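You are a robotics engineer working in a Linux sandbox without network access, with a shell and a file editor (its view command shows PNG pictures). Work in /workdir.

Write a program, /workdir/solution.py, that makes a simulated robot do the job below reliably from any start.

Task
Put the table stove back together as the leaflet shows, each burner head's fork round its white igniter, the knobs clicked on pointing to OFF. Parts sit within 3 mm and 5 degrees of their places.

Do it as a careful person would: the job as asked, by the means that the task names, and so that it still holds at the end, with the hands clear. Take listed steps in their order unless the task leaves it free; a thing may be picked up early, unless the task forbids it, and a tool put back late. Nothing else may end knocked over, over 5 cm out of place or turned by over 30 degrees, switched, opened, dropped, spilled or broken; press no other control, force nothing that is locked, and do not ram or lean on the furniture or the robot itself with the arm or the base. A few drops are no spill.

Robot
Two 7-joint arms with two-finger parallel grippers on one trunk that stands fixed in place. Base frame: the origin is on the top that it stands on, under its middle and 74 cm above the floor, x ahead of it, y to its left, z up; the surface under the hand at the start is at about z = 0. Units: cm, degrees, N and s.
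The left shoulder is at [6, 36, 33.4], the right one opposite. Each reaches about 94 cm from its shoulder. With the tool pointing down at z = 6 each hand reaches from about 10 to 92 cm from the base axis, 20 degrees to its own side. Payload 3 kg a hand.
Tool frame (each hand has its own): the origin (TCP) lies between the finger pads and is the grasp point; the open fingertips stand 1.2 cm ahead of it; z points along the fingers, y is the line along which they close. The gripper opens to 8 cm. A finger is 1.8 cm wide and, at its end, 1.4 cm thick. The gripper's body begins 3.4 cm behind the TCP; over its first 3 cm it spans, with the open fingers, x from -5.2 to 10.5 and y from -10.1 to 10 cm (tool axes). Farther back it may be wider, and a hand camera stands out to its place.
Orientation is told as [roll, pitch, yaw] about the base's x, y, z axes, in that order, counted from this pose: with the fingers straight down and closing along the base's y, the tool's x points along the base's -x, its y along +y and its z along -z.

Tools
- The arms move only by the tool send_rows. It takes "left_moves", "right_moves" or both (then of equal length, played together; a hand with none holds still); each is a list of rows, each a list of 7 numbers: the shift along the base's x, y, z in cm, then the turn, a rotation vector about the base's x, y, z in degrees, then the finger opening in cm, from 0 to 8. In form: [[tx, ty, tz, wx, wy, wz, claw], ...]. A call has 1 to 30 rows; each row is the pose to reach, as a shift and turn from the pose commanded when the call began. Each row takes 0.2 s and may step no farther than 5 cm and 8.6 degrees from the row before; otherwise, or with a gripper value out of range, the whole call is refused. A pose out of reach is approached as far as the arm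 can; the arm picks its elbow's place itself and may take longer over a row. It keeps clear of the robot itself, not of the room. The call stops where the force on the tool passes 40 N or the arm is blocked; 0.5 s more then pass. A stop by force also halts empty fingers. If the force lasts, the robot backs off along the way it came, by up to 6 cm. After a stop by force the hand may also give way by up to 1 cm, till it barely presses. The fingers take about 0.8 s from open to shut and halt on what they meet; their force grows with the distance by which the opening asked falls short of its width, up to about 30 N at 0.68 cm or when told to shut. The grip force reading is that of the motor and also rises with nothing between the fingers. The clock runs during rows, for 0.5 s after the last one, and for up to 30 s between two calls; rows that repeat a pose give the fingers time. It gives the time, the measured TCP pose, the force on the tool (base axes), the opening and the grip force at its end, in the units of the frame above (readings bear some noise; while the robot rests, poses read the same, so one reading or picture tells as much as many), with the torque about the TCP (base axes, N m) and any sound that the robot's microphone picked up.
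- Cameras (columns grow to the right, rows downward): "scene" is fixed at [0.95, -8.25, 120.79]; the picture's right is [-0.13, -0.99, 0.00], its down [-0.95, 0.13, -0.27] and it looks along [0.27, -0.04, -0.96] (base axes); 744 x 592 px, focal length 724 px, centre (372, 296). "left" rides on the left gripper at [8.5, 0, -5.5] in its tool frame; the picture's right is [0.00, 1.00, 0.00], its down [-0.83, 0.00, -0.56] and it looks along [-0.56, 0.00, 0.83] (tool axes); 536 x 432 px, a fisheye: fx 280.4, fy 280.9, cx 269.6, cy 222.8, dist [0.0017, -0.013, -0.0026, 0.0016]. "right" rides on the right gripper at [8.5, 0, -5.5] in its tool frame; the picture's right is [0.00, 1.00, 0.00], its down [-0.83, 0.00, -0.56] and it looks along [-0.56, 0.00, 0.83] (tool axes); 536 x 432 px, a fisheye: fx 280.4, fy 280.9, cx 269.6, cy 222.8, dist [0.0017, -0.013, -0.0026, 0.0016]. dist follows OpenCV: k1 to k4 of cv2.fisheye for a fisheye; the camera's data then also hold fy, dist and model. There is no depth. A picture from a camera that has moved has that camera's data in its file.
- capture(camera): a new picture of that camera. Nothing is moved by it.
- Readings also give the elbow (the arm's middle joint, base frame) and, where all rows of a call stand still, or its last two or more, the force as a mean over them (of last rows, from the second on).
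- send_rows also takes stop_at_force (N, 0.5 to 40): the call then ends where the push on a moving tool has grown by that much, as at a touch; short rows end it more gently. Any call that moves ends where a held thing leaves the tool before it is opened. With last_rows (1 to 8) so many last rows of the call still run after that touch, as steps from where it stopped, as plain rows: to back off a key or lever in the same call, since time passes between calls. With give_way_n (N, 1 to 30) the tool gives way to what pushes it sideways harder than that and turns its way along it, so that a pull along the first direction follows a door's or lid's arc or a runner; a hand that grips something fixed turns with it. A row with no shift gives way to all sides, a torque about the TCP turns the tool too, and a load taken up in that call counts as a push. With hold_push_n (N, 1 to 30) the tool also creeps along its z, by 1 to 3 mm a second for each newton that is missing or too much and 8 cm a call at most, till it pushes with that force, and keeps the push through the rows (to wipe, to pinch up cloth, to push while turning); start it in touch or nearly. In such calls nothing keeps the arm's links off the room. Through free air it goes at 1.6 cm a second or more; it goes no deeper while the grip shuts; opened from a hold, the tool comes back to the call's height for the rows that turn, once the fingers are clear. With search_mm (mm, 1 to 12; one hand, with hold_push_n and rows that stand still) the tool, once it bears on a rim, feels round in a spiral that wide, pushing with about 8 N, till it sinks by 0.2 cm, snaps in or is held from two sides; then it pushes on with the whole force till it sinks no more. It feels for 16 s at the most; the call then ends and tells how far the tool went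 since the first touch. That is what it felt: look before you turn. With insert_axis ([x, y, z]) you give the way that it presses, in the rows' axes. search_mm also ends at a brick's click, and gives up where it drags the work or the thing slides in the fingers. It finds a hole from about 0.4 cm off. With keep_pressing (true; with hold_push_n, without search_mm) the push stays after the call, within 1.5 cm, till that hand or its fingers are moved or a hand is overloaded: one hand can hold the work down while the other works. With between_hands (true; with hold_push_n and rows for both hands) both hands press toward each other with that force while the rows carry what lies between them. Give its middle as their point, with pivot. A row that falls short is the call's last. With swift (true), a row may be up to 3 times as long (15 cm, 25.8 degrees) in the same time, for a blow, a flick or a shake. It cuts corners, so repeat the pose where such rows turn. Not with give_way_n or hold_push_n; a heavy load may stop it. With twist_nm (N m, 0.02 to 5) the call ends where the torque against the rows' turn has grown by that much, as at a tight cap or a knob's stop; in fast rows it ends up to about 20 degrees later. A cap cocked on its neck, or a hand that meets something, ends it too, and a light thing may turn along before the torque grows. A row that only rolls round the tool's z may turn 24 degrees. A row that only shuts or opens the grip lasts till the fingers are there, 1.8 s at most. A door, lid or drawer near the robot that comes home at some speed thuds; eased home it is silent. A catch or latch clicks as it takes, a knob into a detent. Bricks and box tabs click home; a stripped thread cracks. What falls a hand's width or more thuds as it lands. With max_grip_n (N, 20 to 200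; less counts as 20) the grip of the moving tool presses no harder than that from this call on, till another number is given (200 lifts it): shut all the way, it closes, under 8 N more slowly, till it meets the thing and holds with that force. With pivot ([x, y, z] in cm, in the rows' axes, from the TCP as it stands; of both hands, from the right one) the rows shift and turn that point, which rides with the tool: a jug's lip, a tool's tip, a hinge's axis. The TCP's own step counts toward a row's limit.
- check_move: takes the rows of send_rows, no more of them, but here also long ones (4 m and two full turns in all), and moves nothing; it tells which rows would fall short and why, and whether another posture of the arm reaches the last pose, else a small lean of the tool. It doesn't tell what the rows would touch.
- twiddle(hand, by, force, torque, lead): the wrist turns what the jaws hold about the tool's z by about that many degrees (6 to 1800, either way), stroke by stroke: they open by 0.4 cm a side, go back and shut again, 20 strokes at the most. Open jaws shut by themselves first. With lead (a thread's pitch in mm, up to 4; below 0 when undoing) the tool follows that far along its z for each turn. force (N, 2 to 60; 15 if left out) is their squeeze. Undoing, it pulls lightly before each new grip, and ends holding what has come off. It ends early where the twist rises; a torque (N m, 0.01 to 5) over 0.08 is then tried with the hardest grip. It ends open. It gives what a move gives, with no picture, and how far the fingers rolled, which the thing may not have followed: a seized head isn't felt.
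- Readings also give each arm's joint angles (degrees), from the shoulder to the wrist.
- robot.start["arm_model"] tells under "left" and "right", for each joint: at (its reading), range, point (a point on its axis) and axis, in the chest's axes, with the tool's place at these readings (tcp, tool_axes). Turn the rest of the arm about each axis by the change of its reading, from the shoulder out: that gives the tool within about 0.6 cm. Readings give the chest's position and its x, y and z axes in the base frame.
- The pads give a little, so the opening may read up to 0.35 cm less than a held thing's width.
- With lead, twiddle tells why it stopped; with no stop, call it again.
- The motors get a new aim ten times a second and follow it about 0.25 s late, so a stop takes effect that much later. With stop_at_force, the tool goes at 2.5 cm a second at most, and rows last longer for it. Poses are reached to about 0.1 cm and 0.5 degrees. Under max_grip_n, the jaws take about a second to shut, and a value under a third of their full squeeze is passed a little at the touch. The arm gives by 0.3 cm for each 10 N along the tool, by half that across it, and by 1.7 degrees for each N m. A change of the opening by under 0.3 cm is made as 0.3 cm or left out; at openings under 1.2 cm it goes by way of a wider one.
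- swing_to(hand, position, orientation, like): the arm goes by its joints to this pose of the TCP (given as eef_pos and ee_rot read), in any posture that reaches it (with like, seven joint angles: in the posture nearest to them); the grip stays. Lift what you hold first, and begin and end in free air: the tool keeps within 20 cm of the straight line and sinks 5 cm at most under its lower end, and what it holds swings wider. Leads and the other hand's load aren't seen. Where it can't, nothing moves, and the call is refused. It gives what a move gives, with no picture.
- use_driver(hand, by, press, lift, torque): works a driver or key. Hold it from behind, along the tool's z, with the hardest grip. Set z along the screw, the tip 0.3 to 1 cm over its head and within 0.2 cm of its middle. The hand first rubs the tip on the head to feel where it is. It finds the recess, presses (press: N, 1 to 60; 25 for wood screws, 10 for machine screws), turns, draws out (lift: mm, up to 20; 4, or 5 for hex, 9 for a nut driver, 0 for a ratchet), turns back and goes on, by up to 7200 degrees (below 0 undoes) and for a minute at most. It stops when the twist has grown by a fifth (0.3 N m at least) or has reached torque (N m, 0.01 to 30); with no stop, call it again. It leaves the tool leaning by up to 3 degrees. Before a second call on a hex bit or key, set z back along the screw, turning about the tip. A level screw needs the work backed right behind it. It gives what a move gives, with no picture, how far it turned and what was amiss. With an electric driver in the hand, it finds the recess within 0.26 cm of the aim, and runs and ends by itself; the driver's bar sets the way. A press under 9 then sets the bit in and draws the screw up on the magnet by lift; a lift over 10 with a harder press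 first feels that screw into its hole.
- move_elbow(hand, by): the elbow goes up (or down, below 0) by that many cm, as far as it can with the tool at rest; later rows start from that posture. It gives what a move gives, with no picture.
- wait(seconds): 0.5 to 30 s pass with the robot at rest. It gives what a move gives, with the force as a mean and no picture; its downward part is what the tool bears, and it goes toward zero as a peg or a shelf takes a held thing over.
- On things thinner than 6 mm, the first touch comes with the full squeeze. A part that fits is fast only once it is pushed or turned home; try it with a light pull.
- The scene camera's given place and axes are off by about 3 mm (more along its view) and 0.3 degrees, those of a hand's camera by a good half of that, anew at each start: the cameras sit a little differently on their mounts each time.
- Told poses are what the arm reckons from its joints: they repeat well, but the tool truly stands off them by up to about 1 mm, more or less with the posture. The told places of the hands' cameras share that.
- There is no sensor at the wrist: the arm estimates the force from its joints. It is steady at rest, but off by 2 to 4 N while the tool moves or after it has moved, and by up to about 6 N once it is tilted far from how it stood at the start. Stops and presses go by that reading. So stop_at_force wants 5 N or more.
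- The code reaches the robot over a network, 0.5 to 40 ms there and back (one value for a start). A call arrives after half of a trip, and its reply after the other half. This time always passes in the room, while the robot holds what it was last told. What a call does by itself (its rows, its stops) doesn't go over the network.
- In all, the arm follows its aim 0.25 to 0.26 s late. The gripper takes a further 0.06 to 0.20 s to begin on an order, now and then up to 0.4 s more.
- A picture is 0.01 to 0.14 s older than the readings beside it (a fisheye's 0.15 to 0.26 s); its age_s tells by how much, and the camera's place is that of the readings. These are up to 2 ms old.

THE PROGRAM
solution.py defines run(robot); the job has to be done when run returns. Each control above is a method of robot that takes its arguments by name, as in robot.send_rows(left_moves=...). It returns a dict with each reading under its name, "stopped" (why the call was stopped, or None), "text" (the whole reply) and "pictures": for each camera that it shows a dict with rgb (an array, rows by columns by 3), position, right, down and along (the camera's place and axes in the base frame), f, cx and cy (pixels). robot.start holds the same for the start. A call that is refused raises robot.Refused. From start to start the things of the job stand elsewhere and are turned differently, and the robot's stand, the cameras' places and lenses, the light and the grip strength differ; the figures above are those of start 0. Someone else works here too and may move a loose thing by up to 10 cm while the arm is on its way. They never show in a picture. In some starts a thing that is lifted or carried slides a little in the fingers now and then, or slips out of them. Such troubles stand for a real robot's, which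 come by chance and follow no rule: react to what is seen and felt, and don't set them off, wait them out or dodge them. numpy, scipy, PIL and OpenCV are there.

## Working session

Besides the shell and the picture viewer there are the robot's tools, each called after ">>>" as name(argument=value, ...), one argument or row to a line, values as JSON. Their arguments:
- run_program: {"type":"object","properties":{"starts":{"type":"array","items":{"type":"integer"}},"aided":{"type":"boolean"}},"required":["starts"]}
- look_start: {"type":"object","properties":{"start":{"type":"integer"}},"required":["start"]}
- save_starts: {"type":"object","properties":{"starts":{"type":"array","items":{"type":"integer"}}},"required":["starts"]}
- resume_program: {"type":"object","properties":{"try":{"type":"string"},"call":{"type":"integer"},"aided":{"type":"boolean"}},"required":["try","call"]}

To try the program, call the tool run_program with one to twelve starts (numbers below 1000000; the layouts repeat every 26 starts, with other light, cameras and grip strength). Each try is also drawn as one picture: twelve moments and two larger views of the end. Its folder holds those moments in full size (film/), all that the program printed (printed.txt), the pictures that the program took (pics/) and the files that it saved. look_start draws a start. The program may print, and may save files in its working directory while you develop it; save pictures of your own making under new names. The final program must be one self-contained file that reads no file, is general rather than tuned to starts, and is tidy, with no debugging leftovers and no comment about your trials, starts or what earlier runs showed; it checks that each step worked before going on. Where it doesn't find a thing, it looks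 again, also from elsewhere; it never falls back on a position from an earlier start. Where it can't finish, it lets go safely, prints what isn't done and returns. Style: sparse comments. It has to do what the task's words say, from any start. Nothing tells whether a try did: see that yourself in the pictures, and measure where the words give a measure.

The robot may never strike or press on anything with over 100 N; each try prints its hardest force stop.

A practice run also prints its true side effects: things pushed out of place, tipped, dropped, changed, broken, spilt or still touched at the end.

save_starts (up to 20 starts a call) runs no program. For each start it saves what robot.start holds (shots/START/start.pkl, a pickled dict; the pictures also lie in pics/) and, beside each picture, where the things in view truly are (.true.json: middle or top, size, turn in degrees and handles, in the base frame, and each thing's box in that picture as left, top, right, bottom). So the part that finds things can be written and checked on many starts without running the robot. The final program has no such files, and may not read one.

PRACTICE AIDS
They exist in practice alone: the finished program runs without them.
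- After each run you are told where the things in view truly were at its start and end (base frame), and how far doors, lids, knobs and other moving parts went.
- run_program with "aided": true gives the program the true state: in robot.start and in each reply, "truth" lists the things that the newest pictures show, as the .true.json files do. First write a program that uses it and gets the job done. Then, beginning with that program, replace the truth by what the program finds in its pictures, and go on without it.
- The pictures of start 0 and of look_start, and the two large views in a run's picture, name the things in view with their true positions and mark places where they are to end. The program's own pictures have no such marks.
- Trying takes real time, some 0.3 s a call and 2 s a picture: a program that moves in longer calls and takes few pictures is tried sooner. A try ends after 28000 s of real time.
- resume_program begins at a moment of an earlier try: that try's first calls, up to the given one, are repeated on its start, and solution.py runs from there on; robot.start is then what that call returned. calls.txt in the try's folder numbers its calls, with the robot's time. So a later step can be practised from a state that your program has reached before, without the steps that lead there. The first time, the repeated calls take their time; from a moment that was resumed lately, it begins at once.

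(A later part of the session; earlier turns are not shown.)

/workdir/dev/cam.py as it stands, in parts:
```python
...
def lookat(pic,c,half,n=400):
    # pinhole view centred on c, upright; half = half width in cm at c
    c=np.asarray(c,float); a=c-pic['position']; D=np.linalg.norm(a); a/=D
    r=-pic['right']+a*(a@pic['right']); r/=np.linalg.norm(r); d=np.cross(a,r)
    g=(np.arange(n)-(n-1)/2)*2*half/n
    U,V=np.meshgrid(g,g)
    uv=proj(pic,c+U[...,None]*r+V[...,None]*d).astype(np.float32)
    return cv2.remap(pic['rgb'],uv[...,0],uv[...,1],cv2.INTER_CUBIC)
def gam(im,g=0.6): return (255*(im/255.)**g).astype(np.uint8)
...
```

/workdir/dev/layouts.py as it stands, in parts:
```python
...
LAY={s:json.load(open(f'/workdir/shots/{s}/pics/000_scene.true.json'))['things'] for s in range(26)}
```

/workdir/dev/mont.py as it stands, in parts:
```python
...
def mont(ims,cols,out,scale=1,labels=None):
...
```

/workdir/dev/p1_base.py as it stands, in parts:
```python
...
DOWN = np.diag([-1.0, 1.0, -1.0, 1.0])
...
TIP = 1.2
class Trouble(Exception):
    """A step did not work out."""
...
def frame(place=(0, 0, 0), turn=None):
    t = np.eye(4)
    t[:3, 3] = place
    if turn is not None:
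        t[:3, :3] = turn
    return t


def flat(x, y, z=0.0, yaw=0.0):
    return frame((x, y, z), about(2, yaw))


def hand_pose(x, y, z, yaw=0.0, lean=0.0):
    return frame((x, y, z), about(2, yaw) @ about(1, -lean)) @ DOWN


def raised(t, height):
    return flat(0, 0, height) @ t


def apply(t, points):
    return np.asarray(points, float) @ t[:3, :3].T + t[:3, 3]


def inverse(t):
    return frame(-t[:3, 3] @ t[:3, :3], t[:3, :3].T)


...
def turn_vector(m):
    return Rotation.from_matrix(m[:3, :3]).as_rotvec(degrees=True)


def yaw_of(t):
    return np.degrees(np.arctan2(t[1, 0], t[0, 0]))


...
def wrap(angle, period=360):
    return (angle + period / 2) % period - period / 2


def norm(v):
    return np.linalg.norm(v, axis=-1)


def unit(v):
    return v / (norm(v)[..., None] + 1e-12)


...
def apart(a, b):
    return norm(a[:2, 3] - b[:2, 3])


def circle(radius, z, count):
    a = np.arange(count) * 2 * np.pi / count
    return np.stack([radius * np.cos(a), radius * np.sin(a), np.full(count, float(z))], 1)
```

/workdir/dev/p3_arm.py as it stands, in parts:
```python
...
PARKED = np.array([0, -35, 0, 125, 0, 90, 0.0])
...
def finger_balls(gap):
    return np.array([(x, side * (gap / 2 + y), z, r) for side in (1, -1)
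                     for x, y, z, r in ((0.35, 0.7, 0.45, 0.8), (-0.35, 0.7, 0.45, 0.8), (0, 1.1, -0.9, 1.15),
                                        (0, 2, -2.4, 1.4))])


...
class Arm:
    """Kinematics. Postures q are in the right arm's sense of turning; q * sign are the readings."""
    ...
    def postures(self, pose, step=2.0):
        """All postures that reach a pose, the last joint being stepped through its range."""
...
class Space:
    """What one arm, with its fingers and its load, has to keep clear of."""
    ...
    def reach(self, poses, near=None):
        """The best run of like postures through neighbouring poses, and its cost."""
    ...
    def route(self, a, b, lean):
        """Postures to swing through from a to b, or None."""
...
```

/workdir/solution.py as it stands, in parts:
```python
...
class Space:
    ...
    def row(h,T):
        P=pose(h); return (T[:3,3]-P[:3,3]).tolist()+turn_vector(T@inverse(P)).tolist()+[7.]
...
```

```bash
cd /workdir; cat dev/layouts.py dev/cam.py dev/mont.py; python3 -c "
import sys; sys.path.insert(0,'dev')
from layouts import LAY
for t in LAY[0]: print(t)
import pickle
L=pickle.load(open('runs/005_start1/log.pkl','rb'))
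print([(e['tag'],e['cam']) for e in L])
p=L[0]['pic']; print({k:v for k,v in p.items() if k!='rgb'}); print(L[0]['read'])
"
```

```text
import json,numpy as np
LAY={s:json.load(open(f'/workdir/shots/{s}/pics/000_scene.true.json'))['things'] for s in range(26)}
import numpy as np, cv2
def proj(pic,P):
    P=np.asarray(P,float); d=P-pic['position']
    x=d@pic['right']; y=d@pic['down']; z=d@pic['along']
    if pic.get('model')=='fisheye':
        r=np.hypot(x,y)+1e-12; th=np.arctan2(r,z); k=pic['dist']; t2=th*th
        s=th*(1+t2*(k[0]+t2*(k[1]+t2*(k[2]+t2*k[3]))))/r
        return np.stack([pic['cx']+pic['f']*s*x,pic['cy']+pic['fy']*s*y],-1)
    return np.stack([pic['cx']+pic['f']*x/z,pic['cy']+pic['f']*y/z],-1)
def ray(pic,uv):
    uv=np.asarray(uv,float)
    a=(uv[...,0]-pic['cx'])/pic['f']; b=(uv[...,1]-pic['cy'])/pic.get('fy',pic['f'])
    if pic.get('model')=='fisheye':
        rd=np.hypot(a,b)+1e-12; th=rd.copy(); k=pic['dist']
        for _ in range(8):
            t2=th*th; th=rd/(1+t2*(k[0]+t2*(k[1]+t2*(k[2]+t2*k[3]))))
        v=np.stack([np.sin(th)*a/rd,np.sin(th)*b/rd,np.cos(th)],-1)
    else:
        v=np.stack([a,b,np.ones_like(a)],-1); v/=np.linalg.norm(v,axis=-1,keepdims=True)
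    return v@np.array([pic['right'],pic['down'],pic['along']])
def onz(pic,uv,z):
    d=ray(pic,uv); return pic['position']+d*((z-pic['position'][2])/d[...,2])[...,None]
def ortho(pic,c,z,half,res):
    n=int(2*half/res); g=(np.arange(n)-(n-1)/2)*res
    X,Y=np.meshgrid(-g,-g,indexing='ij')
    uv=proj(pic,np.stack([c[0]+X,c[1]+Y,np.full_like(X,z)],-1)).astype(np.float32)
    return cv2.remap(pic['rgb'],uv[...,0],uv[...,1],cv2.INTER_CUBIC)
def lookat(pic,c,half,n=400):
    # pinhole view centred on c, upright; half = half width in cm at c
    c=np.asarray(c,float); a=c-pic['position']; D=np.linalg.norm(a); a/=D
    r=-pic['right']+a*(a@pic['right']); r/=np.linalg.norm(r); d=np.cross(a,r)
    g=(np.arange(n)-(n-1)/2)*2*half/n
    U,V=np.meshgrid(g,g)
    uv=proj(pic,c+U[...,None]*r+V[...,None]*d).astype(np.float32)
    return cv2.remap(pic['rgb'],uv[...,0],uv[...,1],cv2.INTER_CUBIC)
def gam(im,g=0.6): return (255*(im/255.)**g).astype(np.uint8)
def plane(pic,o,a,b,ra,rb,res,grid=None):
    A=np.arange(ra[0],ra[1],res); B=np.arange(rb[1],rb[0],-res)
    P=np.array(o,float)+A[None,:,None]*np.array(a)+B[:,None,None]*np.array(b)
    uv=proj(pic,P).astype(np.float32)
    im=gam(cv2.remap(pic['rgb'],uv[...,0],uv[...,1],cv2.INTER_CUBIC),.7)
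    if grid:
        ov=im.copy()
        for v in np.arange(np.ceil(ra[0]/grid)*grid,ra[1],grid):
            x=int(round((v-ra[0])/res)); cv2.line(ov,(x,0),(x,len(B)),(0,255,255),1); cv2.putText(im,'%g'%v,(x+1,len(B)-3),0,0.35,(0,255,0))
        for v in np.arange(np.ceil(rb[0]/grid)*grid,rb[1],grid):
            y=int(round((rb[1]-v)/res)); cv2.line(ov,(0,y),(len(A),y),(0,255,255),1); cv2.putText(im,'%g'%v,(1,y-1),0,0.35,(0,255,0))
        im=cv2.addWeighted(im,.72,ov,.28,0)
    return im
import sys,pickle,cv2,numpy as np
def mont(ims,cols,out,scale=1,labels=None):
    ims=[cv2.resize(i,None,fx=scale,fy=scale,interpolation=cv2.INTER_CUBIC) if scale!=1 else i.copy() for i in ims]
    h=max(i.shape[0] for i in ims); w=max(i.shape[1] for i in ims)
    rows=(len(ims)+cols-1)//cols
    W=np.zeros((h*rows,w*cols,3),np.uint8)
    for k,i in enumerate(ims):
        if i.ndim==2: i=np.dstack([i]*3)
        i=np.ascontiguousarray(i)
        if labels: cv2.putText(i,str(labels[k]),(3,12),0,0.42,(0,255,0),1,cv2.LINE_AA)
        W[k//cols*h:k//cols*h+i.shape[0],k%cols*w:k%cols*w+i.shape[1]]=i
    cv2.imwrite(out,W[...,::-1])
{'name': 'table stove', 'centre': [42.4, -6.1, 4.0], 'size': [38.0, 23.5, 8.0], 'yaw': -92.0, 'tilt': 0, 'foot_top_z': [0.0, 8.0], 'box': [212, 180, 446, 330]}
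{'name': 'large drip pan', 'centre': [12.2, 17.1, 0.7], 'size': [13.2, 13.2, 1.4], 'yaw': -132.0, 'tilt': 0, 'foot_top_z': [0.0, 1.4], 'box': [168, 406, 250, 489]}
{'name': 'large burner head', 'centre': [38.6, 41.6, 0.9], 'size': [5.4, 6.7, 1.8], 'yaw': -65.0, 'tilt': 0, 'foot_top_z': [0.0, 1.8]}
{'name': 'large flame crown', 'centre': [45.0, -39.8, 0.6], 'size': [5.6, 5.6, 1.2], 'yaw': -4.0, 'tilt': 0, 'foot_top_z': [0.0, 1.2], 'box': [498, 202, 530, 234]}
{'name': 'large burner cap', 'centre': [52.0, 36.7, 0.7], 'size': [5.8, 5.8, 1.4], 'yaw': 11.0, 'tilt': 0, 'foot_top_z': [0.0, 1.4], 'box': [74, 233, 98, 251]}
{'name': 'large pan support', 'centre': [52.7, 23.4, 2.6], 'size': [15.0, 15.0, 5.2], 'yaw': -174.0, 'tilt': 0, 'foot_top_z': [0.0, 5.2], 'box': [114, 194, 200, 264]}
{'name': 'small drip pan', 'centre': [28.1, -51.1, 0.7], 'size': [10.6, 10.6, 1.4], 'yaw': 109.0, 'tilt': 0, 'foot_top_z': [0.0, 1.4], 'box': [565, 287, 598, 331]}
{'name': 'small burner head', 'centre': [57.1, -61.2, 0.9], 'size': [4.0, 5.3, 1.8], 'yaw': 167.0, 'tilt': 0, 'foot_top_z': [0.0, 1.8]}
{'name': 'small flame crown', 'centre': [22.6, -20.2, 0.6], 'size': [4.2, 4.2, 1.2], 'yaw': 88.0, 'tilt': 0, 'foot_top_z': [0.0, 1.2], 'box': [412, 342, 438, 368]}
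{'name': 'small burner cap', 'centre': [49.0, -29.8, 0.7], 'size': [4.4, 4.4, 1.4], 'yaw': 84.0, 'tilt': 0, 'foot_top_z': [0.0, 1.4], 'box': [442, 192, 467, 216]}
{'name': 'small pan support', 'centre': [63.3, -38.6, 2.6], 'size': [12.4, 12.4, 5.2], 'yaw': -4.0, 'tilt': 0, 'foot_top_z': [0.0, 5.2], 'box': [455, 91, 522, 159]}
{'name': 'coffee pot ring', 'centre': [23.0, -29.6, 0.6], 'size': [5.6, 5.6, 1.2], 'yaw': -96.0, 'tilt': 0, 'foot_top_z': [0.0, 1.2], 'box': [463, 329, 496, 362]}
{'name': 'gas knob', 'centre': [12.2, -12.2, 1.4], 'size': [3.6, 3.6, 2.8], 'yaw': 127.0, 'tilt': 0, 'foot_top_z': [0.0, 2.8], 'box': [376, 412, 398, 434]}
{'name': 'gas knob', 'centre': [37.0, -36.2, 1.4], 'size': [3.6, 3.6, 2.8], 'yaw': 57.0, 'tilt': 0, 'foot_top_z': [0.0, 2.8], 'box': [492, 250, 513, 274]}
{'name': 'leaflet', 'centre': [67.2, -7.9, 13.3], 'size': [42.0, 19.3, 26.5], 'yaw': -91.0, 'tilt': 0, 'foot_top_z': [0.0, 26.5], 'box': [168, 0, 442, 190]}
[('large drip pan_top', 'left'), ('large drip pan_40', 'left'), ('large drip pan_63', 'left'), ('large burner head_top', 'left'), ('large burner head_40', 'left'), ('large burner head_63', 'left'), ('large flame crown_top', 'right'), ('large flame crown_40', 'right'), ('large burner cap_top', 'left'), ('large burner cap_40', 'left'), ('large burner cap_63', 'left'), ('large pan support_top', 'left'), ('large pan support_40', 'left'), ('large pan support_63', 'left'), ('small drip pan_top', 'right'), ('small drip pan_40', 'right'), ('small drip pan_63', 'right'), ('small burner head_top', 'right'), ('small burner head_40', 'right'), ('small burner head_63', 'right'), ('small flame crown_top', 'left'), ('small flame crown_40', 'left'), ('small flame crown_63', 'left'), ('small burner cap_top', 'right'), ('small burner cap_40', 'right'),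 ('small burner cap_63', 'right'), ('small pan support_top', 'right'), ('small pan support_40', 'right'), ('small pan support_63', 'right'), ('coffee pot ring_top', 'right'), ('coffee pot ring_40', 'right'), ('coffee pot ring_63', 'right'), ('gas knob_top', 'left'), ('gas knob_40', 'left'), ('gas knob_top', 'right'), ('gas knob_40', 'right'), ('gas knob_63', 'right')]
{'position': array([23.16, 32.02, 23.35]), 'right': array([ 5.0e-04,  1.0e+00, -1.3e-03]), 'down': array([8.308e-01, 4.000e-04, 5.565e-01]), 'along': array([ 0.5565, -0.0013, -0.8308]), 'f': 280.4, 'cx': 269.6, 'cy': 222.8, 'fy': 280.9, 'dist': array([ 0.0017, -0.013 , -0.0026,  0.0016]), 'model': 'fisheye', 'age_s': 0.213}
{'stopped': None, 'text': "t: 6.8\nleft_eef_pos: [31.54, 31.95, 17.83]\nleft_ee_rot: [-0.1, 0.5, 0.0]\nleft_ft_force: [0.0, -0.4, -0.5]\nleft_torque: [-0.07, 0.01, 0.08]\nleft_finger_gap: 8.0\nleft_grasp_force: 0.1\nleft_joint angles: [-43.4, -75.6, 70.9, 173.5, 69.2, 78.2, -37.1]\nleft_elbow: [-10.4, 9.81, 43.9]\nleft hand out of reach, approached as far as the arm can: row 1 (row 1: the arm would meet the robot's body; short by 2.1 cm and 7.0 degrees)\nright_eef_pos: [39.26, -35.64, 34.33]\nright_ee_rot: [-0.2, 0.1, 0.1]\nright_ft_force: [0.8, -1.2, 0.9]\nright_torque: [0.05, 0.09, -0.09]\nright_finger_gap: 8.0\nright_grasp_force: 0.0\nright_joint angles: [2.7, -40.0, -1.9, 153.7, -1.5, 66.4, 1.8]\nright_elbow: [-7.98, -36.9, 62.92]\nleft joints allow a turn about the tool's z of: [170.0, 0.0]\nchest position: [0.0, -0.0, 33.41]\nchest axes: [[1.0, 0.0, 0.0], [0.0, 1.0, 0.0], [0.0, 0.0, 1.0]]\nhead pan, tilt: [4.6, 64.1]", 't': 6.8, 'left_eef_pos': [31.54, 31.95, 17.83], 'left_ee_rot': [-0.1, 0.5, 0.0], 'left_ft_force': [0.0, -0.4, -0.5], 'left_torque': [-0.07, 0.01, 0.08], 'left_finger_gap':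 8.0, 'left_grasp_force': 0.1, 'left_joint angles': [-43.4, -75.6, 70.9, 173.5, 69.2, 78.2, -37.1], 'left_elbow': [-10.4, 9.81, 43.9], 'left hand out of reach, approached as far as the arm can': "row 1 (row 1: the arm would meet the robot's body; short by 2.1 cm and 7.0 degrees)", 'right_eef_pos': [39.26, -35.64, 34.33], 'right_ee_rot': [-0.2, 0.1, 0.1], 'right_ft_force': [0.8, -1.2, 0.9], 'right_torque': [0.05, 0.09, -0.09], 'right_finger_gap': 8.0, 'right_grasp_force': 0.0, 'right_joint angles': [2.7, -40.0, -1.9, 153.7, -1.5, 66.4, 1.8], 'right_elbow': [-7.98, -36.9, 62.92], "left joints allow a turn about the tool's z of": [170.0, 0.0], 'chest position': [0.0, -0.0, 33.41], 'chest axes': [[1.0, 0.0, 0.0], [0.0, 1.0, 0.0], [0.0, 0.0, 1.0]], 'head pan, tilt': [4.6, 64.1]}
```

View /workdir/start0/pics/000_scene.png

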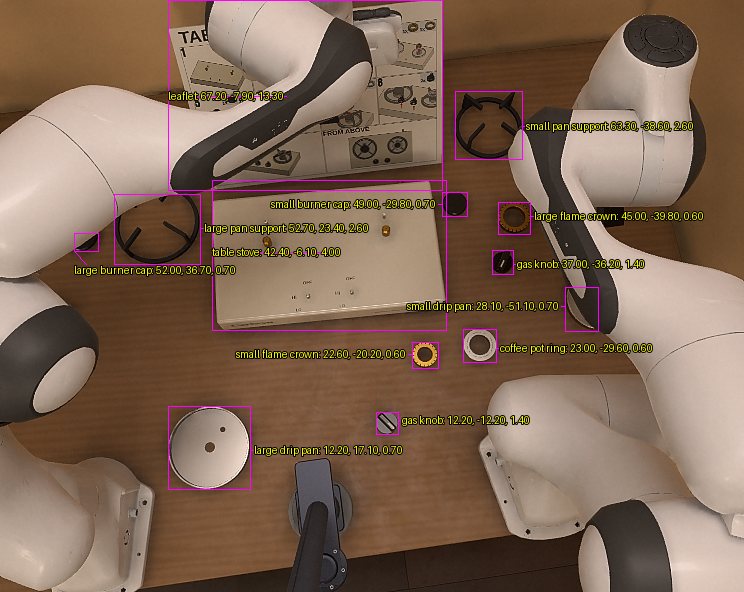

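```bash
cd /workdir; cat > /tmp/v.py <<'E'
import sys; sys.path.insert(0,'dev')
import pickle,numpy as np
from cam import *; from mont import mont
from layouts import LAY
L=pickle.load(open('runs/005_start1/log.pkl','rb'))
ims=[];lab=[]
for e in L:
    n,v=e['tag'].rsplit('_',1)
    if v=='top' and 'ring' not in n: continue
    c=[t for t in e['truth'] if t['name']==n]
    if not c: continue
    p=e['pic']
    t=min(c,key=lambda t:-( (np.array(t['centre'])-p['position'])@p['along']/np.linalg.norm(np.array(t['centre'])-p['position'])))
    ims.append(gam(lookat(p,t['centre'],max(t['size'])*0.62,220),.65)); lab.append(e['tag'])
mont(ims,7,'/tmp/a.png',1,lab)
E
python3 /tmp/v.py
```

```text
(no output)
```

View /tmp/a.png

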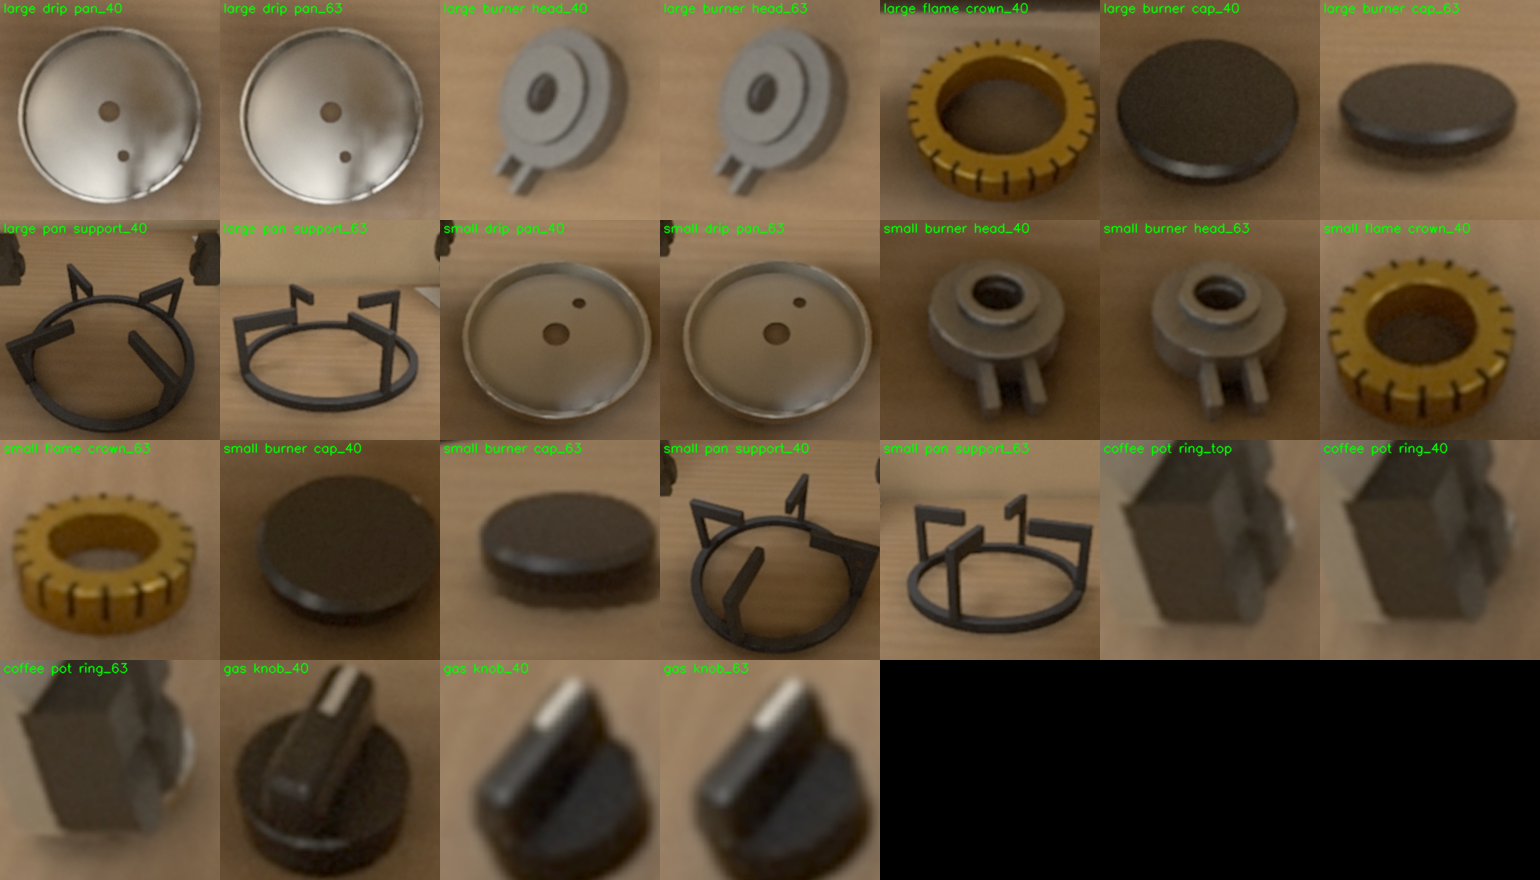

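```bash
cd /workdir; df -h /workdir | tail -1; ls runs/005_start1 runs/005_start1/pics | head -24; head -5 runs/005_start1/calls.txt; cat runs/005_start1/pics/$(ls runs/005_start1/pics | grep json | sed -n 5p) | head -c 900; python3 - <<'E'
import sys; sys.path.insert(0,'/workdir/dev')
import pickle
s=pickle.load(open('/workdir/shots/0/start.pkl','rb'))
print(); print(s.keys()); print(s['text'][-700:])
E
```

```text
/dev/vda        252G  1.6G   80G   2% /
runs/005_start1:
calls.txt
film
film.png
log.pkl
pics
printed.txt
solution.py

runs/005_start1/pics:
000_left.json
000_left.png
000_right.json
000_right.png
000_scene.json
000_scene.png
006_left.json
006_left.png
008_left.json
008_left.png
010_left.json
010_left.png
017_left.json
017_left.png
1 3.1 s send_rows
2 4.2 s send_rows
3 6.1 s send_rows
4 6.8 s send_rows
5 6.8 s capture
{"position": [23.05, 32.03, 23.25], "right": [0.0005, 1.0, -0.001], "down": [0.8307, 0.0001, 0.5567], "along": [0.5567, -0.0012, -0.8307], "f": 280.4, "cx": 269.6, "cy": 222.8, "fy": 280.9, "dist": [0.0017, -0.013, -0.0026, 0.0016], "model": "fisheye", "age_s": 0.212}
dict_keys(['stopped', 'text', 't', 'left_eef_pos', 'left_ee_rot', 'left_ft_force', 'left_torque', 'left_finger_gap', 'left_grasp_force', 'left_joint angles', 'left_elbow', 'right_eef_pos', 'right_ee_rot', 'right_ft_force', 'right_torque', 'right_finger_gap', 'right_grasp_force', 'right_joint angles', 'right_elbow', 'chest position', 'chest axes', 'pictures', 'arm_model'])
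t: 0.0
left_eef_pos: [55.76, -9.05, 35.42]
left_ee_rot: [0.0, -0.1, 0.0]
left_ft_force: [0.0, 0.0, 0.0]
left_torque: [0.0, 0.0, 0.0]
left_finger_gap: 7.99
left_grasp_force: 0.1
left_joint angles: [37.2, 21.4, 6.0, 86.2, -2.3, 72.4, 43.5]
left_elbow: [20.78, 23.69, 59.8]
right_eef_pos: [38.49, -40.93, 33.87]
right_ee_rot: [0.0, 0.0, 0.0]
right_ft_force: [0.0, 0.0, 0.0]
right_torque: [0.0, 0.0, 0.0]
right_finger_gap: 7.99
right_grasp_force: 0.0
right_joint angles: [-7.5, -40.7, -1.0, 154.8, -0.7, 65.9, -7.9]
right_elbow: [-8.19, -34.31, 62.7]
chest position: [0.01, 0.02, 33.41]
chest axes: [[1.0, 0.0, 0.0], [0.0, 1.0, 0.0], [0.0, 0.0, 1.0]]
```

```bash
cd /workdir; cat > dev/p2_parts.py <<'E'
# ---------------------------------------------------------------- the stove and its parts
# A part's frame has its origin under its middle and x towards its igniter hole, fork or pointer.
# The stove's frame has its origin on the table, x towards its back.

STOVE_X, STOVE_Y, TOP = 11.0, 19.0, 6.0
JET_X, JET_Y, SPINDLE_X, SPINDLE_Y = 2.0, 10.0, -8.0, 3.5
BURNERS = {"large": (2.7, 6.6), "small": (2.0, 5.3)}


class Part:
    """period: the turn that leaves it as it was (0: any). sites: where fingertips take it, width apart."""

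    def __init__(self, name, kind, radius, height, seat, period, width, sites, angles=range(0, 360, 15)):
        self.name, self.kind, self.radius, self.height = name, kind, radius, height
        self.seat, self.period, self.width, self.sites, self.angles = seat, period, width, sites, angles
        self.pose, self.fitted = None, False

    @property
    def opening(self):
        return min(8.0, self.width + 1.7)

    def grip(self, angle, site, lean):
        x, y, z = self.sites[site]
        c, s = np.cos(np.radians(lean)), np.sin(np.radians(lean))
        return flat(0, 0, 0, angle) @ hand_pose(x - 0.8 * s, y, z + 0.9 * abs(s) + TIP * c, 0, lean)

    def balls(self):
        ring = np.vstack([circle(self.radius - 0.9, 0.8, int(self.radius * 3)), [(0, 0, 0.8)]])
        return np.column_stack([ring, np.full(len(ring), 1.1)])


def stove_parts():
    """The parts in the leaflet's order."""
    parts = []
    for size, side in (("large", 1), ("small", -1)):
        head, pan = BURNERS[size]

        def seat(z, yaw=0):
            return flat(JET_X, side * JET_Y, TOP + z, yaw)

        forked = [a + b for a in (180, 0) for b in range(-45, 46, 15)]
        parts += [
            Part(size + " drip pan", "pan", pan, 1.4, seat(0), 360, 0.25, [(0, s * (pan - 0.12), 0.42) for s in (1, -1)]),
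            Part(size + " burner head", "head", head + 1.3, 1.8, seat(0.2), 360, 2 * head, [(0, 0, 0.2)], forked),
            Part(size + " flame crown", "crown", head + 0.1, 1.2, seat(1.6), 0, 2 * head + 0.2, [(0, 0, 0.2)]),
            Part(size + " burner cap", "cap", head + 0.2, 1.4, seat(2.4), 0, 2 * head + 0.4, [(0, 0, 0.45)]),
            Part(size + " pan support", "support", pan + 0.9, 5.2, seat(0, 45), 90, 0.5,
                 [(s * (head + 1.6), 0, 4.1) for s in (-1, 1)], range(0, 360, 90)),
            Part("gas knob", "knob", 1.8, 2.8, flat(SPINDLE_X, side * SPINDLE_Y, TOP + 0.1), 360, 3.6, [(0, 0, 0.3)])]
    parts.append(Part("coffee pot ring", "ring", 2.8, 1.2, seat(4.6), 0, 5.6, [(0, 0, 0.3)]))
    order = ["pan", "head", "crown", "cap", "support", "ring", "knob"]
    return sorted(parts, key=lambda part: order.index(part.kind))


E
cat > dev/p4_hand.py <<'E'
class Hand:
    """One arm with its gripper and camera."""

    def __init__(self, job, name):
        self.job, self.robot, self.name = job, job.robot, name
        self.arm = Arm(job.robot.start, name)
        self.claw, self.load, self.hold = self.gap, None, None
        self.mount, self.aligned = np.eye(4), False

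    def reading(self, what):
        return np.array(self.job.reply[self.name + "_" + what], float)

    @property
    def pose(self):
        turn = Rotation.from_euler("xyz", self.reading("ee_rot"), degrees=True)
        return frame(self.reading("eef_pos"), turn.as_matrix()) @ DOWN

    @property
    def q(self):
        return self.reading("joint angles") * self.arm.sign

    @property
    def gap(self):
        return float(self.reading("finger_gap"))

    def call(self, control, **arguments):
        try:
            self.job.reply = getattr(self.robot, control)(**arguments)
        except self.robot.Refused as reason:
            raise Trouble(f"the {self.name} arm refused a move: {reason}")
        return self.job.reply["stopped"]

    def swing(self, q):
        tool = self.arm.tool(q)
        turn = Rotation.from_matrix((tool @ DOWN)[:3, :3]).as_euler("xyz", degrees=True)
        stopped = self.call("swing_to", hand=self.name, position=tool[:3, 3].tolist(), orientation=turn.tolist(),
                            like=(q * self.arm.sign).tolist())
        if stopped:
            raise Trouble(f"the {self.name} arm was stopped: {stopped}")

    def rows(self, target, step, rest=0):
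        now = self.pose
        change = np.concatenate([target[:3, 3] - now[:3, 3], turn_vector(target @ inverse(now))])
        n = int(min(30 - rest, max(norm(change[:3]) / step, norm(change[3:]) / 4) + 1))
        return {self.name + "_moves": [(change * min(1, (i + 1) / n)).tolist() + [self.claw] for i in range(n + rest)]}

    def move(self, target, step=1.0, rest=0, **options):
        """Go straight to a pose; tells why the move was stopped, if it was."""
        return self.call("send_rows", **self.rows(target, step, rest), **options)

    def fingers(self, opening):
        self.claw = float(opening)
        self.call("send_rows", **{self.name + "_moves": [[0.0] * 6 + [self.claw]] * 3})

    def look(self):
        self.call("wait", seconds=0.5)
        self.call("capture", camera=self.name)
        return View(self.job.reply["pictures"][self.name], self)


E
cat > dev/p5_job.py <<'E'
# ---------------------------------------------------------------- the job

CRUISE = 13.5
LEANS = [(0,), (12, -12), (22, -24), (-36,)]


class Plan:
    """Which hand takes a part, and how: grip is the tool's pose in the part's frame."""

    def __init__(self, hand, angle, site, lean, cost):
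        self.hand, self.angle, self.site, self.lean, self.cost = hand, angle, site, lean, cost


class Job:
    def __init__(self, robot):
        self.robot, self.reply = robot, robot.start
        self.hands = [Hand(self, "right"), Hand(self, "left")]
        self.parts = stove_parts()
        self.stove, self.sides = None, [-52.0, 70.0]

    # ---- moving about

    def space(self, hand, opening=None, load=None, hold=None, skip=()):
        other = next(h for h in self.hands if h is not hand)
        posture = PARKED if opening else other.q
        if not opening:
            opening, load, hold = hand.gap, hand.load, hand.hold
        extra = finger_balls(opening)
        if load:
            balls = load.balls()
            extra = np.vstack([extra, np.column_stack([apply(hold, balls[:, :3]), balls[:, 3]])])
        posts = [(*p.pose[:2, 3], p.radius, p.pose[2, 3] + p.height) for p in self.parts
                 if p.pose is not None and p is not load and p not in skip]
        others = np.vstack([other.arm.balls(posture, finger_balls(8)), other.arm.foot])
        return Space(hand.arm, others, self.sides, self.stove, posts, extra)

    def travel(self, hand, q, skip=()):
        if np.abs(q - hand.q).max() < 0.3:
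            return
        stops = self.space(hand, skip=skip).route(hand.q, q, 12 if hand.load else 30)
        if stops is None:
            raise Trouble(f"no free way for the {hand.name} arm")
        for stop in stops:
            hand.swing(stop)

    def park(self, hand):
        if np.abs(hand.q - PARKED).max() > 6:
            self.travel(hand, PARKED)

    def employ(self, hand):
        self.park(next(h for h in self.hands if h is not hand))

    def go(self, hand, pose, skip=()):
        run, _ = self.space(hand, skip=skip).reach([pose], hand.q)
        if run is None:
            raise Trouble(f"the {hand.name} hand cannot get there")
        self.travel(hand, run[0], skip)

    # ---- planning

    def stack(self, part):
        """The parts that lie at the place where this one belongs."""
        return [p for p in self.parts if p.fitted and apart(p.seat, part.seat) < 1]

    def pick_poses(self, part, grip):
        down = part.pose @ grip
        above = part.height + 0.7 - (grip[2, 3] - TIP)
        return [raised(down, max(CRUISE - part.pose[2, 3], 6)), raised(down, above), down]

    def place_poses(self, part, seat, grip):
        down = seat @ grip
        aside = np.zeros(3)
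        if part.kind == "pan":
            aside = unit((seat - down)[:3, 3] * (1, 1, 0)) * (part.radius + 1.5)
        return [flat(*aside[:2], 6.5) @ down, raised(down, 2.6), down]

    def seats(self, part, grip):
        """The places on the stove that are alike for this part."""
        seats = [self.stove @ part.seat @ flat(0, 0, 0, yaw) for yaw in range(0, 360, part.period or 15)]
        if part.kind == "ring":
            seats = [s for s in seats if abs(wrap(yaw_of(inverse(self.stove) @ s @ grip), 90)) < 10]
        return seats

    def place_run(self, hand, part, grip, near=None):
        space = self.space(hand, part.opening, skip=self.stack(part) + [part])
        best = None, None, np.inf
        for seat in self.seats(part, grip):
            run, cost = space.reach(self.place_poses(part, seat, grip), near)
            if cost < best[2]:
                best = seat, run, cost
        return best

    def plan(self, part, barred):
        plans = []
        for level, leans in enumerate(LEANS):
            for hand in self.hands:
                space = self.space(hand, part.opening, skip=self.stack(part) * part.fitted + [part])
                for lean in leans:
                    placing = {}
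                    for site in range(len(part.sites)):
                        for angle in part.angles:
                            grip = part.grip(angle, site, lean)
                            cost = space.reach(self.pick_poses(part, grip), hand.q)[1]
                            if cost == np.inf or (hand.name, angle, site, lean) in barred:
                                continue
                            key = site, angle % part.period if part.period else 0
                            if key not in placing:
                                placing[key] = self.place_run(hand, part, grip)[2]
                            cost += placing[key] + level + (np.abs(hand.q - PARKED).max() < 6) * 0.5
                            if part.kind == "head":
                                cost += abs(wrap(angle - 180)) / 90
                            if part.kind == "support":
                                cost += site * 2
                            plans.append(Plan(hand, angle, site, lean, cost))
            best = min(plans, key=lambda plan: plan.cost, default=None)
            if best and best.cost < 5 + level:
                break
        if best is None or best.cost == np.inf:
            raise Trouble(f"no way to grip the {part.name}")
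        return best

    # ---- handling

    def pick(self, part, plan):
        hand, grip = plan.hand, part.grip(plan.angle, plan.site, plan.lean)
        self.employ(hand)
        hand.fingers(part.opening)
        for stage in (0, 1):
            run, _ = self.space(hand, skip=[part]).reach(self.pick_poses(part, grip)[stage:], hand.q)
            if run is None:
                raise Trouble(f"the {part.name} is out of reach")
            self.travel(hand, run[0])
            before = part.pose
            self.locate(hand, part)
            if apart(before, part.pose) > 2:
                raise Trouble(f"the {part.name} has been moved")
        hover, above, down = self.pick_poses(part, grip)
        hand.move(above)
        if hand.move(down, 0.3, stop_at_force=8):
            hand.move(above)
            raise Trouble(f"the fingers met something at the {part.name}")
        hand.fingers(0)
        if abs(hand.gap + 0.15 - part.width) > 0.45:
            hand.fingers(part.opening)
            hand.move(above)
            raise Trouble(f"the fingers missed the {part.name}")
        hand.load, hand.hold = part, inverse(hand.pose) @ part.pose
        if hand.move(raised(hand.pose, 3), 0.8):
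            raise Trouble(f"the {part.name} did not come up")
        self.go(hand, hover)

    def place(self, hand, part):
        seat, run, cost = self.place_run(hand, part, inverse(hand.hold), hand.q)
        if run is None:
            raise Trouble(f"the {part.name} cannot be brought to its place")
        self.travel(hand, run[0])
        seat = self.sight(hand, part, seat)
        self.inspect(hand, part)
        hand.move(raised(seat, 2.6) @ inverse(hand.hold), 1.5)
        self.inspect(hand, part)
        down = seat @ inverse(hand.hold)
        hand.move(raised(down, 2.4))
        if part.kind == "knob":
            hand.move(raised(down, -0.2), 0.15, stop_at_force=6)
            hand.move(raised(down, -1.0), 0.1, stop_at_force=22)
        else:
            hand.move(raised(down, -0.4), 0.15, stop_at_force=6)
        hand.fingers(part.opening)
        part.pose, part.fitted, hand.load = hand.pose @ hand.hold, True, None
        hand.move(raised(hand.pose, 6.5), 1.2)
        self.verify(hand, part)

    def assemble(self):
        self.survey()
        for part in self.parts:
            barred = set()
            for attempt in range(4):
                try:
                    plan = self.plan(part, barred)
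                    self.pick(part, plan)
                    self.place(plan.hand, part)
                    break
                except Trouble as trouble:
                    print(trouble)
                    self.recover()
        for hand in self.hands:
            self.park(hand)


E
cat > dev/aid.py <<'E'


import pickle, time
class View:
    def __init__(self, pic, hand): self.pic = pic
LOG = []
def truth_pose(t):
    p = flat(t['centre'][0], t['centre'][1], t['foot_top_z'][0], t['yaw'] + 90)
    if 'head' in t['name']: p = p @ flat(-0.65, 0)
    if 'table stove' in t['name']: p = p @ flat(-0.75, 0)
    return p
SURVEY = [(56, 36, 0), (56, -6, 0), (56, -38, 0), (30, -38, 0), (28, -4, 0), (30, 36, 0)]
class Aided(Job):
    def snap(self, hand, tag, part=None):
        v = hand.look(); pic = dict(v.pic); pic['png'] = cv2.imencode('.png', pic.pop('rgb'))[1]
        self.tr = self.reply['truth']
        LOG.append(dict(tag=tag, part=part and part.name, cam=hand.name, pic=pic, truth=self.tr, tool=hand.pose, gap=hand.gap, t=self.reply['t'],
                        hold=hand.hold if hand.load else None, fitted=[p.name for p in self.parts if p.fitted], seat=part and part.seat))
    def tpose(self, part, near):
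        c = [truth_pose(t) for t in self.tr if t['name'] == part.name]
        if not c: raise Trouble('no truth for ' + part.name)
        return min(c, key=lambda p: apart(p, near))
    def survey(self):
        for h in self.hands: self.park(h)
        seen = {}
        for x, y, yaw in SURVEY:
            hand = self.hands[y > 0]
            self.employ(hand); self.go(hand, hand_pose(x, y, 34, yaw, -20)); self.snap(hand, 'survey')
            for t in self.tr: seen[(t['name'], round(t['centre'][0]), round(t['centre'][1]))] = t
        ts = list(seen.values())
        self.stove = truth_pose(next(t for t in ts if t['name'] == 'table stove'))
        self.sides[0] = next(t for t in ts if t['name'] == 'leaflet')['centre'][1] - 56
        for p in self.parts:
            t = next((t for t in ts if t['name'] == p.name), None)
            if t is None: print('unseen', p.name); continue
            ts.remove(t); p.pose = truth_pose(t)
        self.sides[0] = min(self.sides[0], min(p.pose[1, 3] for p in self.parts if p.pose is not None) - 6.2)
    def keep(self, part, new, old):
        if part.period == 0: return flat(*new[:3, 3], yaw_of(old))
        return flat(*new[:3, 3], yaw_of(old) + wrap(yaw_of(new) - yaw_of(old), part.period))
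    def locate(self, hand, part):
        self.snap(hand, 'locate', part); part.pose = self.keep(part, self.tpose(part, part.pose), part.pose)
    def sight(self, hand, part, seat):
        self.snap(hand, 'sight', part)
        new = truth_pose(next(t for t in self.tr if t['name'] == 'table stove'))
        seat = new @ inverse(self.stove) @ seat; self.stove = new
        return seat
    def inspect(self, hand, part):
        if LOG[-1]['tag'] != 'sight' or LOG[-1].get('used'): self.snap(hand, 'inspect', part)
        LOG[-1]['used'] = True
        old = hand.pose @ hand.hold
        new = self.keep(part, self.tpose(part, old), old)
        t = min((t for t in self.tr if t['name'] == part.name), key=lambda t: norm(np.array(t['centre']) - old[:3, 3]))
        print('  in hand', np.round((new - old)[:3, 3], 2), round(wrap(yaw_of(new) - yaw_of(old)), 1), 'tilt', t['tilt'], 'gap', hand.gap)
        if norm((new - old)[:3, 3]) > 3: raise Trouble('lost')
        hand.hold = inverse(hand.pose) @ new
    def verify(self, hand, part):
        self.snap(hand, 'verify', part)
        seat = self.stove @ part.seat
        new = self.keep(part, self.tpose(part, seat), seat)
        t = min((t for t in self.tr if t['name'] == part.name), key=lambda t: norm(np.array(t['centre']) - seat[:3, 3]))
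        print('VERIFY', part.name, np.round((inverse(seat) @ new)[:3, 3], 2), round(wrap(yaw_of(new) - yaw_of(seat)), 1), 'tilt', t['tilt'], t['foot_top_z'])
        part.pose = new
    def plan(self, part, barred):
        t = time.process_time(); p = Job.plan(self, part, barred)
        print('PLAN', part.name, np.round(part.pose[:2, 3]), p.hand.name, p.angle, p.site, p.lean, round(p.cost, 1), 'cpu %.1f' % (time.process_time() - t), 't', self.reply['t']); return p
    def recover(self):
        for h in self.hands:
            if h.load:
                part = h.load
                self.snap(h, 'lost', part); h.fingers(8); h.load = None
                h.move(raised(h.pose, 3)); self.snap(h, 'lost', part)
                print('  lost', [t for t in self.tr if t['name'] == part.name])
                part.pose = self.tpose(part, h.pose)
_call = Hand.call
def call(self, control, **a):
    s = _call(self, control, **a); r = self.job.reply
    extra = [l for l in r['text'].split('\n') if not l.startswith(('t:', 'left_', 'right_', 'chest', 'head pan', 'truth')) and 'joints allow' not in l]
    if s or (extra and control != 'capture') or 'stop_at_force' in a:
        print('   ', control, 't', r['t'], 'z %.2f' % self.pose[2, 3], 'F', r[self.name + '_ft_force'], 'gap', self.gap, '|', s, '|', str(extra)[:260])
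    return s
Hand.call = call
def run(robot):
    try:
        Aided(robot).assemble()
    finally:
        pickle.dump(LOG, open('log.pkl', 'wb'))
E
cat > dev/build.sh <<'E'
#!/bin/bash
cd /workdir/dev
cat p1_base.py p2_parts.py $(ls p2v_*.py 2>/dev/null) p3_arm.py p4_hand.py p5_job.py "$@" > ../solution.py
python3 -c "import ast;ast.parse(open('/workdir/solution.py').read())"
E
chmod +x dev/build.sh; dev/build.sh aid.py
cat > dev/fake.py <<'E'
# kinematic stand-in for the robot, to shake out code errors
import pickle,sys,numpy as np,copy,time
sys.path.insert(0,'/workdir'); sys.path.insert(0,'/workdir/dev')
import solution as S
from layouts import LAY
from scipy.spatial.transform import Rotation
class Fake:
    class Refused(Exception): pass
    def __init__(s,n):
        s.start=pickle.load(open(f'/workdir/shots/{n}/start.pkl','rb')); s.r=dict(s.start); s.tr=copy.deepcopy(LAY[n]); s.r['truth']=s.tr
        s.arm={h:S.Arm(s.start,h) for h in('left','right')}; s.held=None; s.n=0; s.deg=0
    def pose(s,h): return S.frame(s.r[h+'_eef_pos'],Rotation.from_euler('xyz',s.r[h+'_ee_rot'],degrees=True).as_matrix())@S.DOWN
    def set(s,h,q):
        a=s.arm[h]; T=a.tool(q); s.r=dict(s.r); s.r[h+'_joint angles']=(q*a.sign).tolist(); s.r[h+'_eef_pos']=T[:3,3].tolist()
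        s.r[h+'_ee_rot']=Rotation.from_matrix((T@S.DOWN)[:3,:3]).as_euler('xyz',degrees=True).tolist()
        if s.held and s.held[0]==h:
            t=s.held[1]; P=T@s.held[2]; t['centre']=P[:3,3].tolist(); t['yaw']=S.yaw_of(P); t['foot_top_z']=[P[2,3]-t['size'][2]/2,P[2,3]+t['size'][2]/2]
        return s.r
    def swing_to(s,hand,position,orientation,like):
        s.n+=1; s.deg+=np.abs(np.array(like)-s.r[hand+'_joint angles']).max(); return s.set(hand,np.array(like)*s.arm[hand].sign)
    def wait(s,seconds): return s.r
    def capture(s,camera): return s.r
    def check_move(s,**k): return dict(s.r,text='fine')
    def send_rows(s,left_moves=None,right_moves=None,**k):
        h='left' if left_moves else 'right'; row=np.array((left_moves or right_moves)[-1]); P=s.pose(h); a=s.arm[h]
        T=S.frame(P[:3,3]+row[:3],Rotation.from_rotvec(row[3:6],degrees=True).as_matrix()@P[:3,:3])
        Q=a.postures(T); q=np.array(s.r[h+'_joint angles'])*a.sign
        s.set(h,Q[np.abs(Q-q).sum(1).argmin()])
        if row[6]==0 and not s.held:
            t=min(s.tr[1:-1],key=lambda t:np.linalg.norm(np.array(t['centre'])-s.job.cur.pose[:3,3]-(0,0,t['size'][2]/2))); s.held=(h,t,S.inverse(T)@S.flat(*t['centre'],t['yaw'])); s.r[h+'_finger_gap']=s.job.cur.width-.1
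        elif row[6]>0: s.held=None; s.r[h+'_finger_gap']=row[6]
        return s.r
E
cat > /tmp/t.py <<'E'
import sys; sys.path.insert(0,'/workdir/dev')
from fake import *
r=Fake(int(sys.argv[1])); j=S.Aided(r); r.job=j
p=j.pick
def pick(part,plan): j.cur=part; return p(part,plan)
j.pick=pick
j.assemble(); print(r.n,r.deg)
E
cd /tmp; time python3 /tmp/t.py 2 | grep -v "^   \|in hand" | cut -c1-150
```

```text
PLAN large drip pan [22. 34.] right 225 0 0 4.7 cpu 0.8 t 0.0
VERIFY large drip pan [-0.  -0.  -0.4] -0.0 tilt 0 [np.float64(5.599999999790205), np.float64(6.999999999790205)]
PLAN small drip pan [ 32. -33.] left 135 1 0 3.9 cpu 1.4 t 0.0
VERIFY small drip pan [-0.   0.  -0.4] 0.0 tilt 0 [np.float64(5.599999999767532), np.float64(6.999999999767533)]
PLAN large burner head [38. 54.] left 165 0 0 6.8 cpu 1.0 t 0.0
VERIFY large burner head [-0.   0.  -0.4] 0.0 tilt 0 [np.float64(5.799999999635991), np.float64(7.599999999635992)]
no way to grip the small burner head
no way to grip the small burner head
no way to grip the small burner head
no way to grip the small burner head
PLAN large flame crown [ 15. -17.] left 90 0 0 2.3 cpu 0.5 t 0.0
VERIFY large flame crown [-0.   0.  -0.4] 0.0 tilt 0 [np.float64(7.199999999557896), np.float64(8.399999999557895)]
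PLAN small flame crown [16. 13.] right 270 0 0 4.0 cpu 0.5 t 0.0
VERIFY small flame crown [-0.  -0.  -0.4] 0.0 tilt 0 [np.float64(7.1999999996273525), np.float64(8.399999999627353)]
PLAN large burner cap [53. 48.] left 255 0 -12 3.7 cpu 1.3 t 0.0
VERIFY large burner cap [-0.   0.  -0.4] 0.0 tilt 0 [np.float64(7.999999999661351), np.float64(9.39999999966135)]
PLAN small burner cap [ 58. -43.] right 45 0 0 4.2 cpu 0.3 t 0.0
VERIFY small burner cap [-0.  -0.  -0.4] 0.0 tilt 0 [np.float64(7.999999999564937), np.float64(9.399999999564937)]
PLAN large pan support [41. 33.] right 0 0 0 2.2 cpu 0.3 t 0.0
VERIFY large pan support [-0.  -0.  -0.4] 0.0 tilt 0 [np.float64(5.599999999767126), np.float64(10.799999999767126)]
PLAN small pan support [ 61. -30.] right 0 0 0 2.1 cpu 0.1 t 0.0
the right hand cannot get there
  lost [{'name': 'small pan support', 'centre': [60.99999999977863, -30.00000000001029, 5.5999999996247185], 'size': [12.4, 12.4, 5.2], 'yaw': np.floa
PLAN small pan support [ 61. -30.] right 0 0 0 0.8 cpu 0.1 t 0.0
the right hand cannot get there
  lost [{'name': 'small pan support', 'centre': [60.99999999954723, -30.000000000019842, 8.59999999918493], 'size': [12.4, 12.4, 5.2], 'yaw': np.float
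PLAN small pan support [ 61. -30.] right 0 0 0 0.4 cpu 0.1 t 0.0
the right hand cannot get there
  lost [{'name': 'small pan support', 'centre': [60.99999999930374, -30.00000000002943, 11.599999998659133], 'size': [12.4, 12.4, 5.2], 'yaw': np.floa
PLAN small pan support [ 61. -30.] right 0 0 0 0.3 cpu 0.1 t 0.0
the right hand cannot get there
  lost [{'name': 'small pan support', 'centre': [60.99999999904633, -30.000000000038742, 14.5999999980159], 'size': [12.4, 12.4, 5.2], 'yaw': np.float
PLAN coffee pot ring [24. -7.] left 165 0 0 6.7 cpu 1.8 t 0.0
the coffee pot ring is out of reach
PLAN coffee pot ring [24. -7.] left 30 0 -36 7.1 cpu 2.1 t 0.0
VERIFY coffee pot ring [-0.   0.  -0.4] 0.0 tilt 0 [np.float64(10.199999999861278), np.float64(11.399999999861278)]
PLAN gas knob [23. 10.] right 210 0 0 3.8 cpu 0.4 t 0.0
VERIFY gas knob [-0. -0. -1.] -0.0 tilt 0 [np.float64(5.099999999717948), np.float64(7.899999999717949)]
PLAN gas knob [ 30. -23.] left 0 0 0 4.3 cpu 0.3 t 0.0
VERIFY gas knob [-0.  0. -1.] -0.0 tilt 0 [np.float64(5.099999999689739), np.float64(7.89999999968974)]
90 3657.6054390141885
real	0m21.568s
user	0m21.036s
sys	0m0.537s
```

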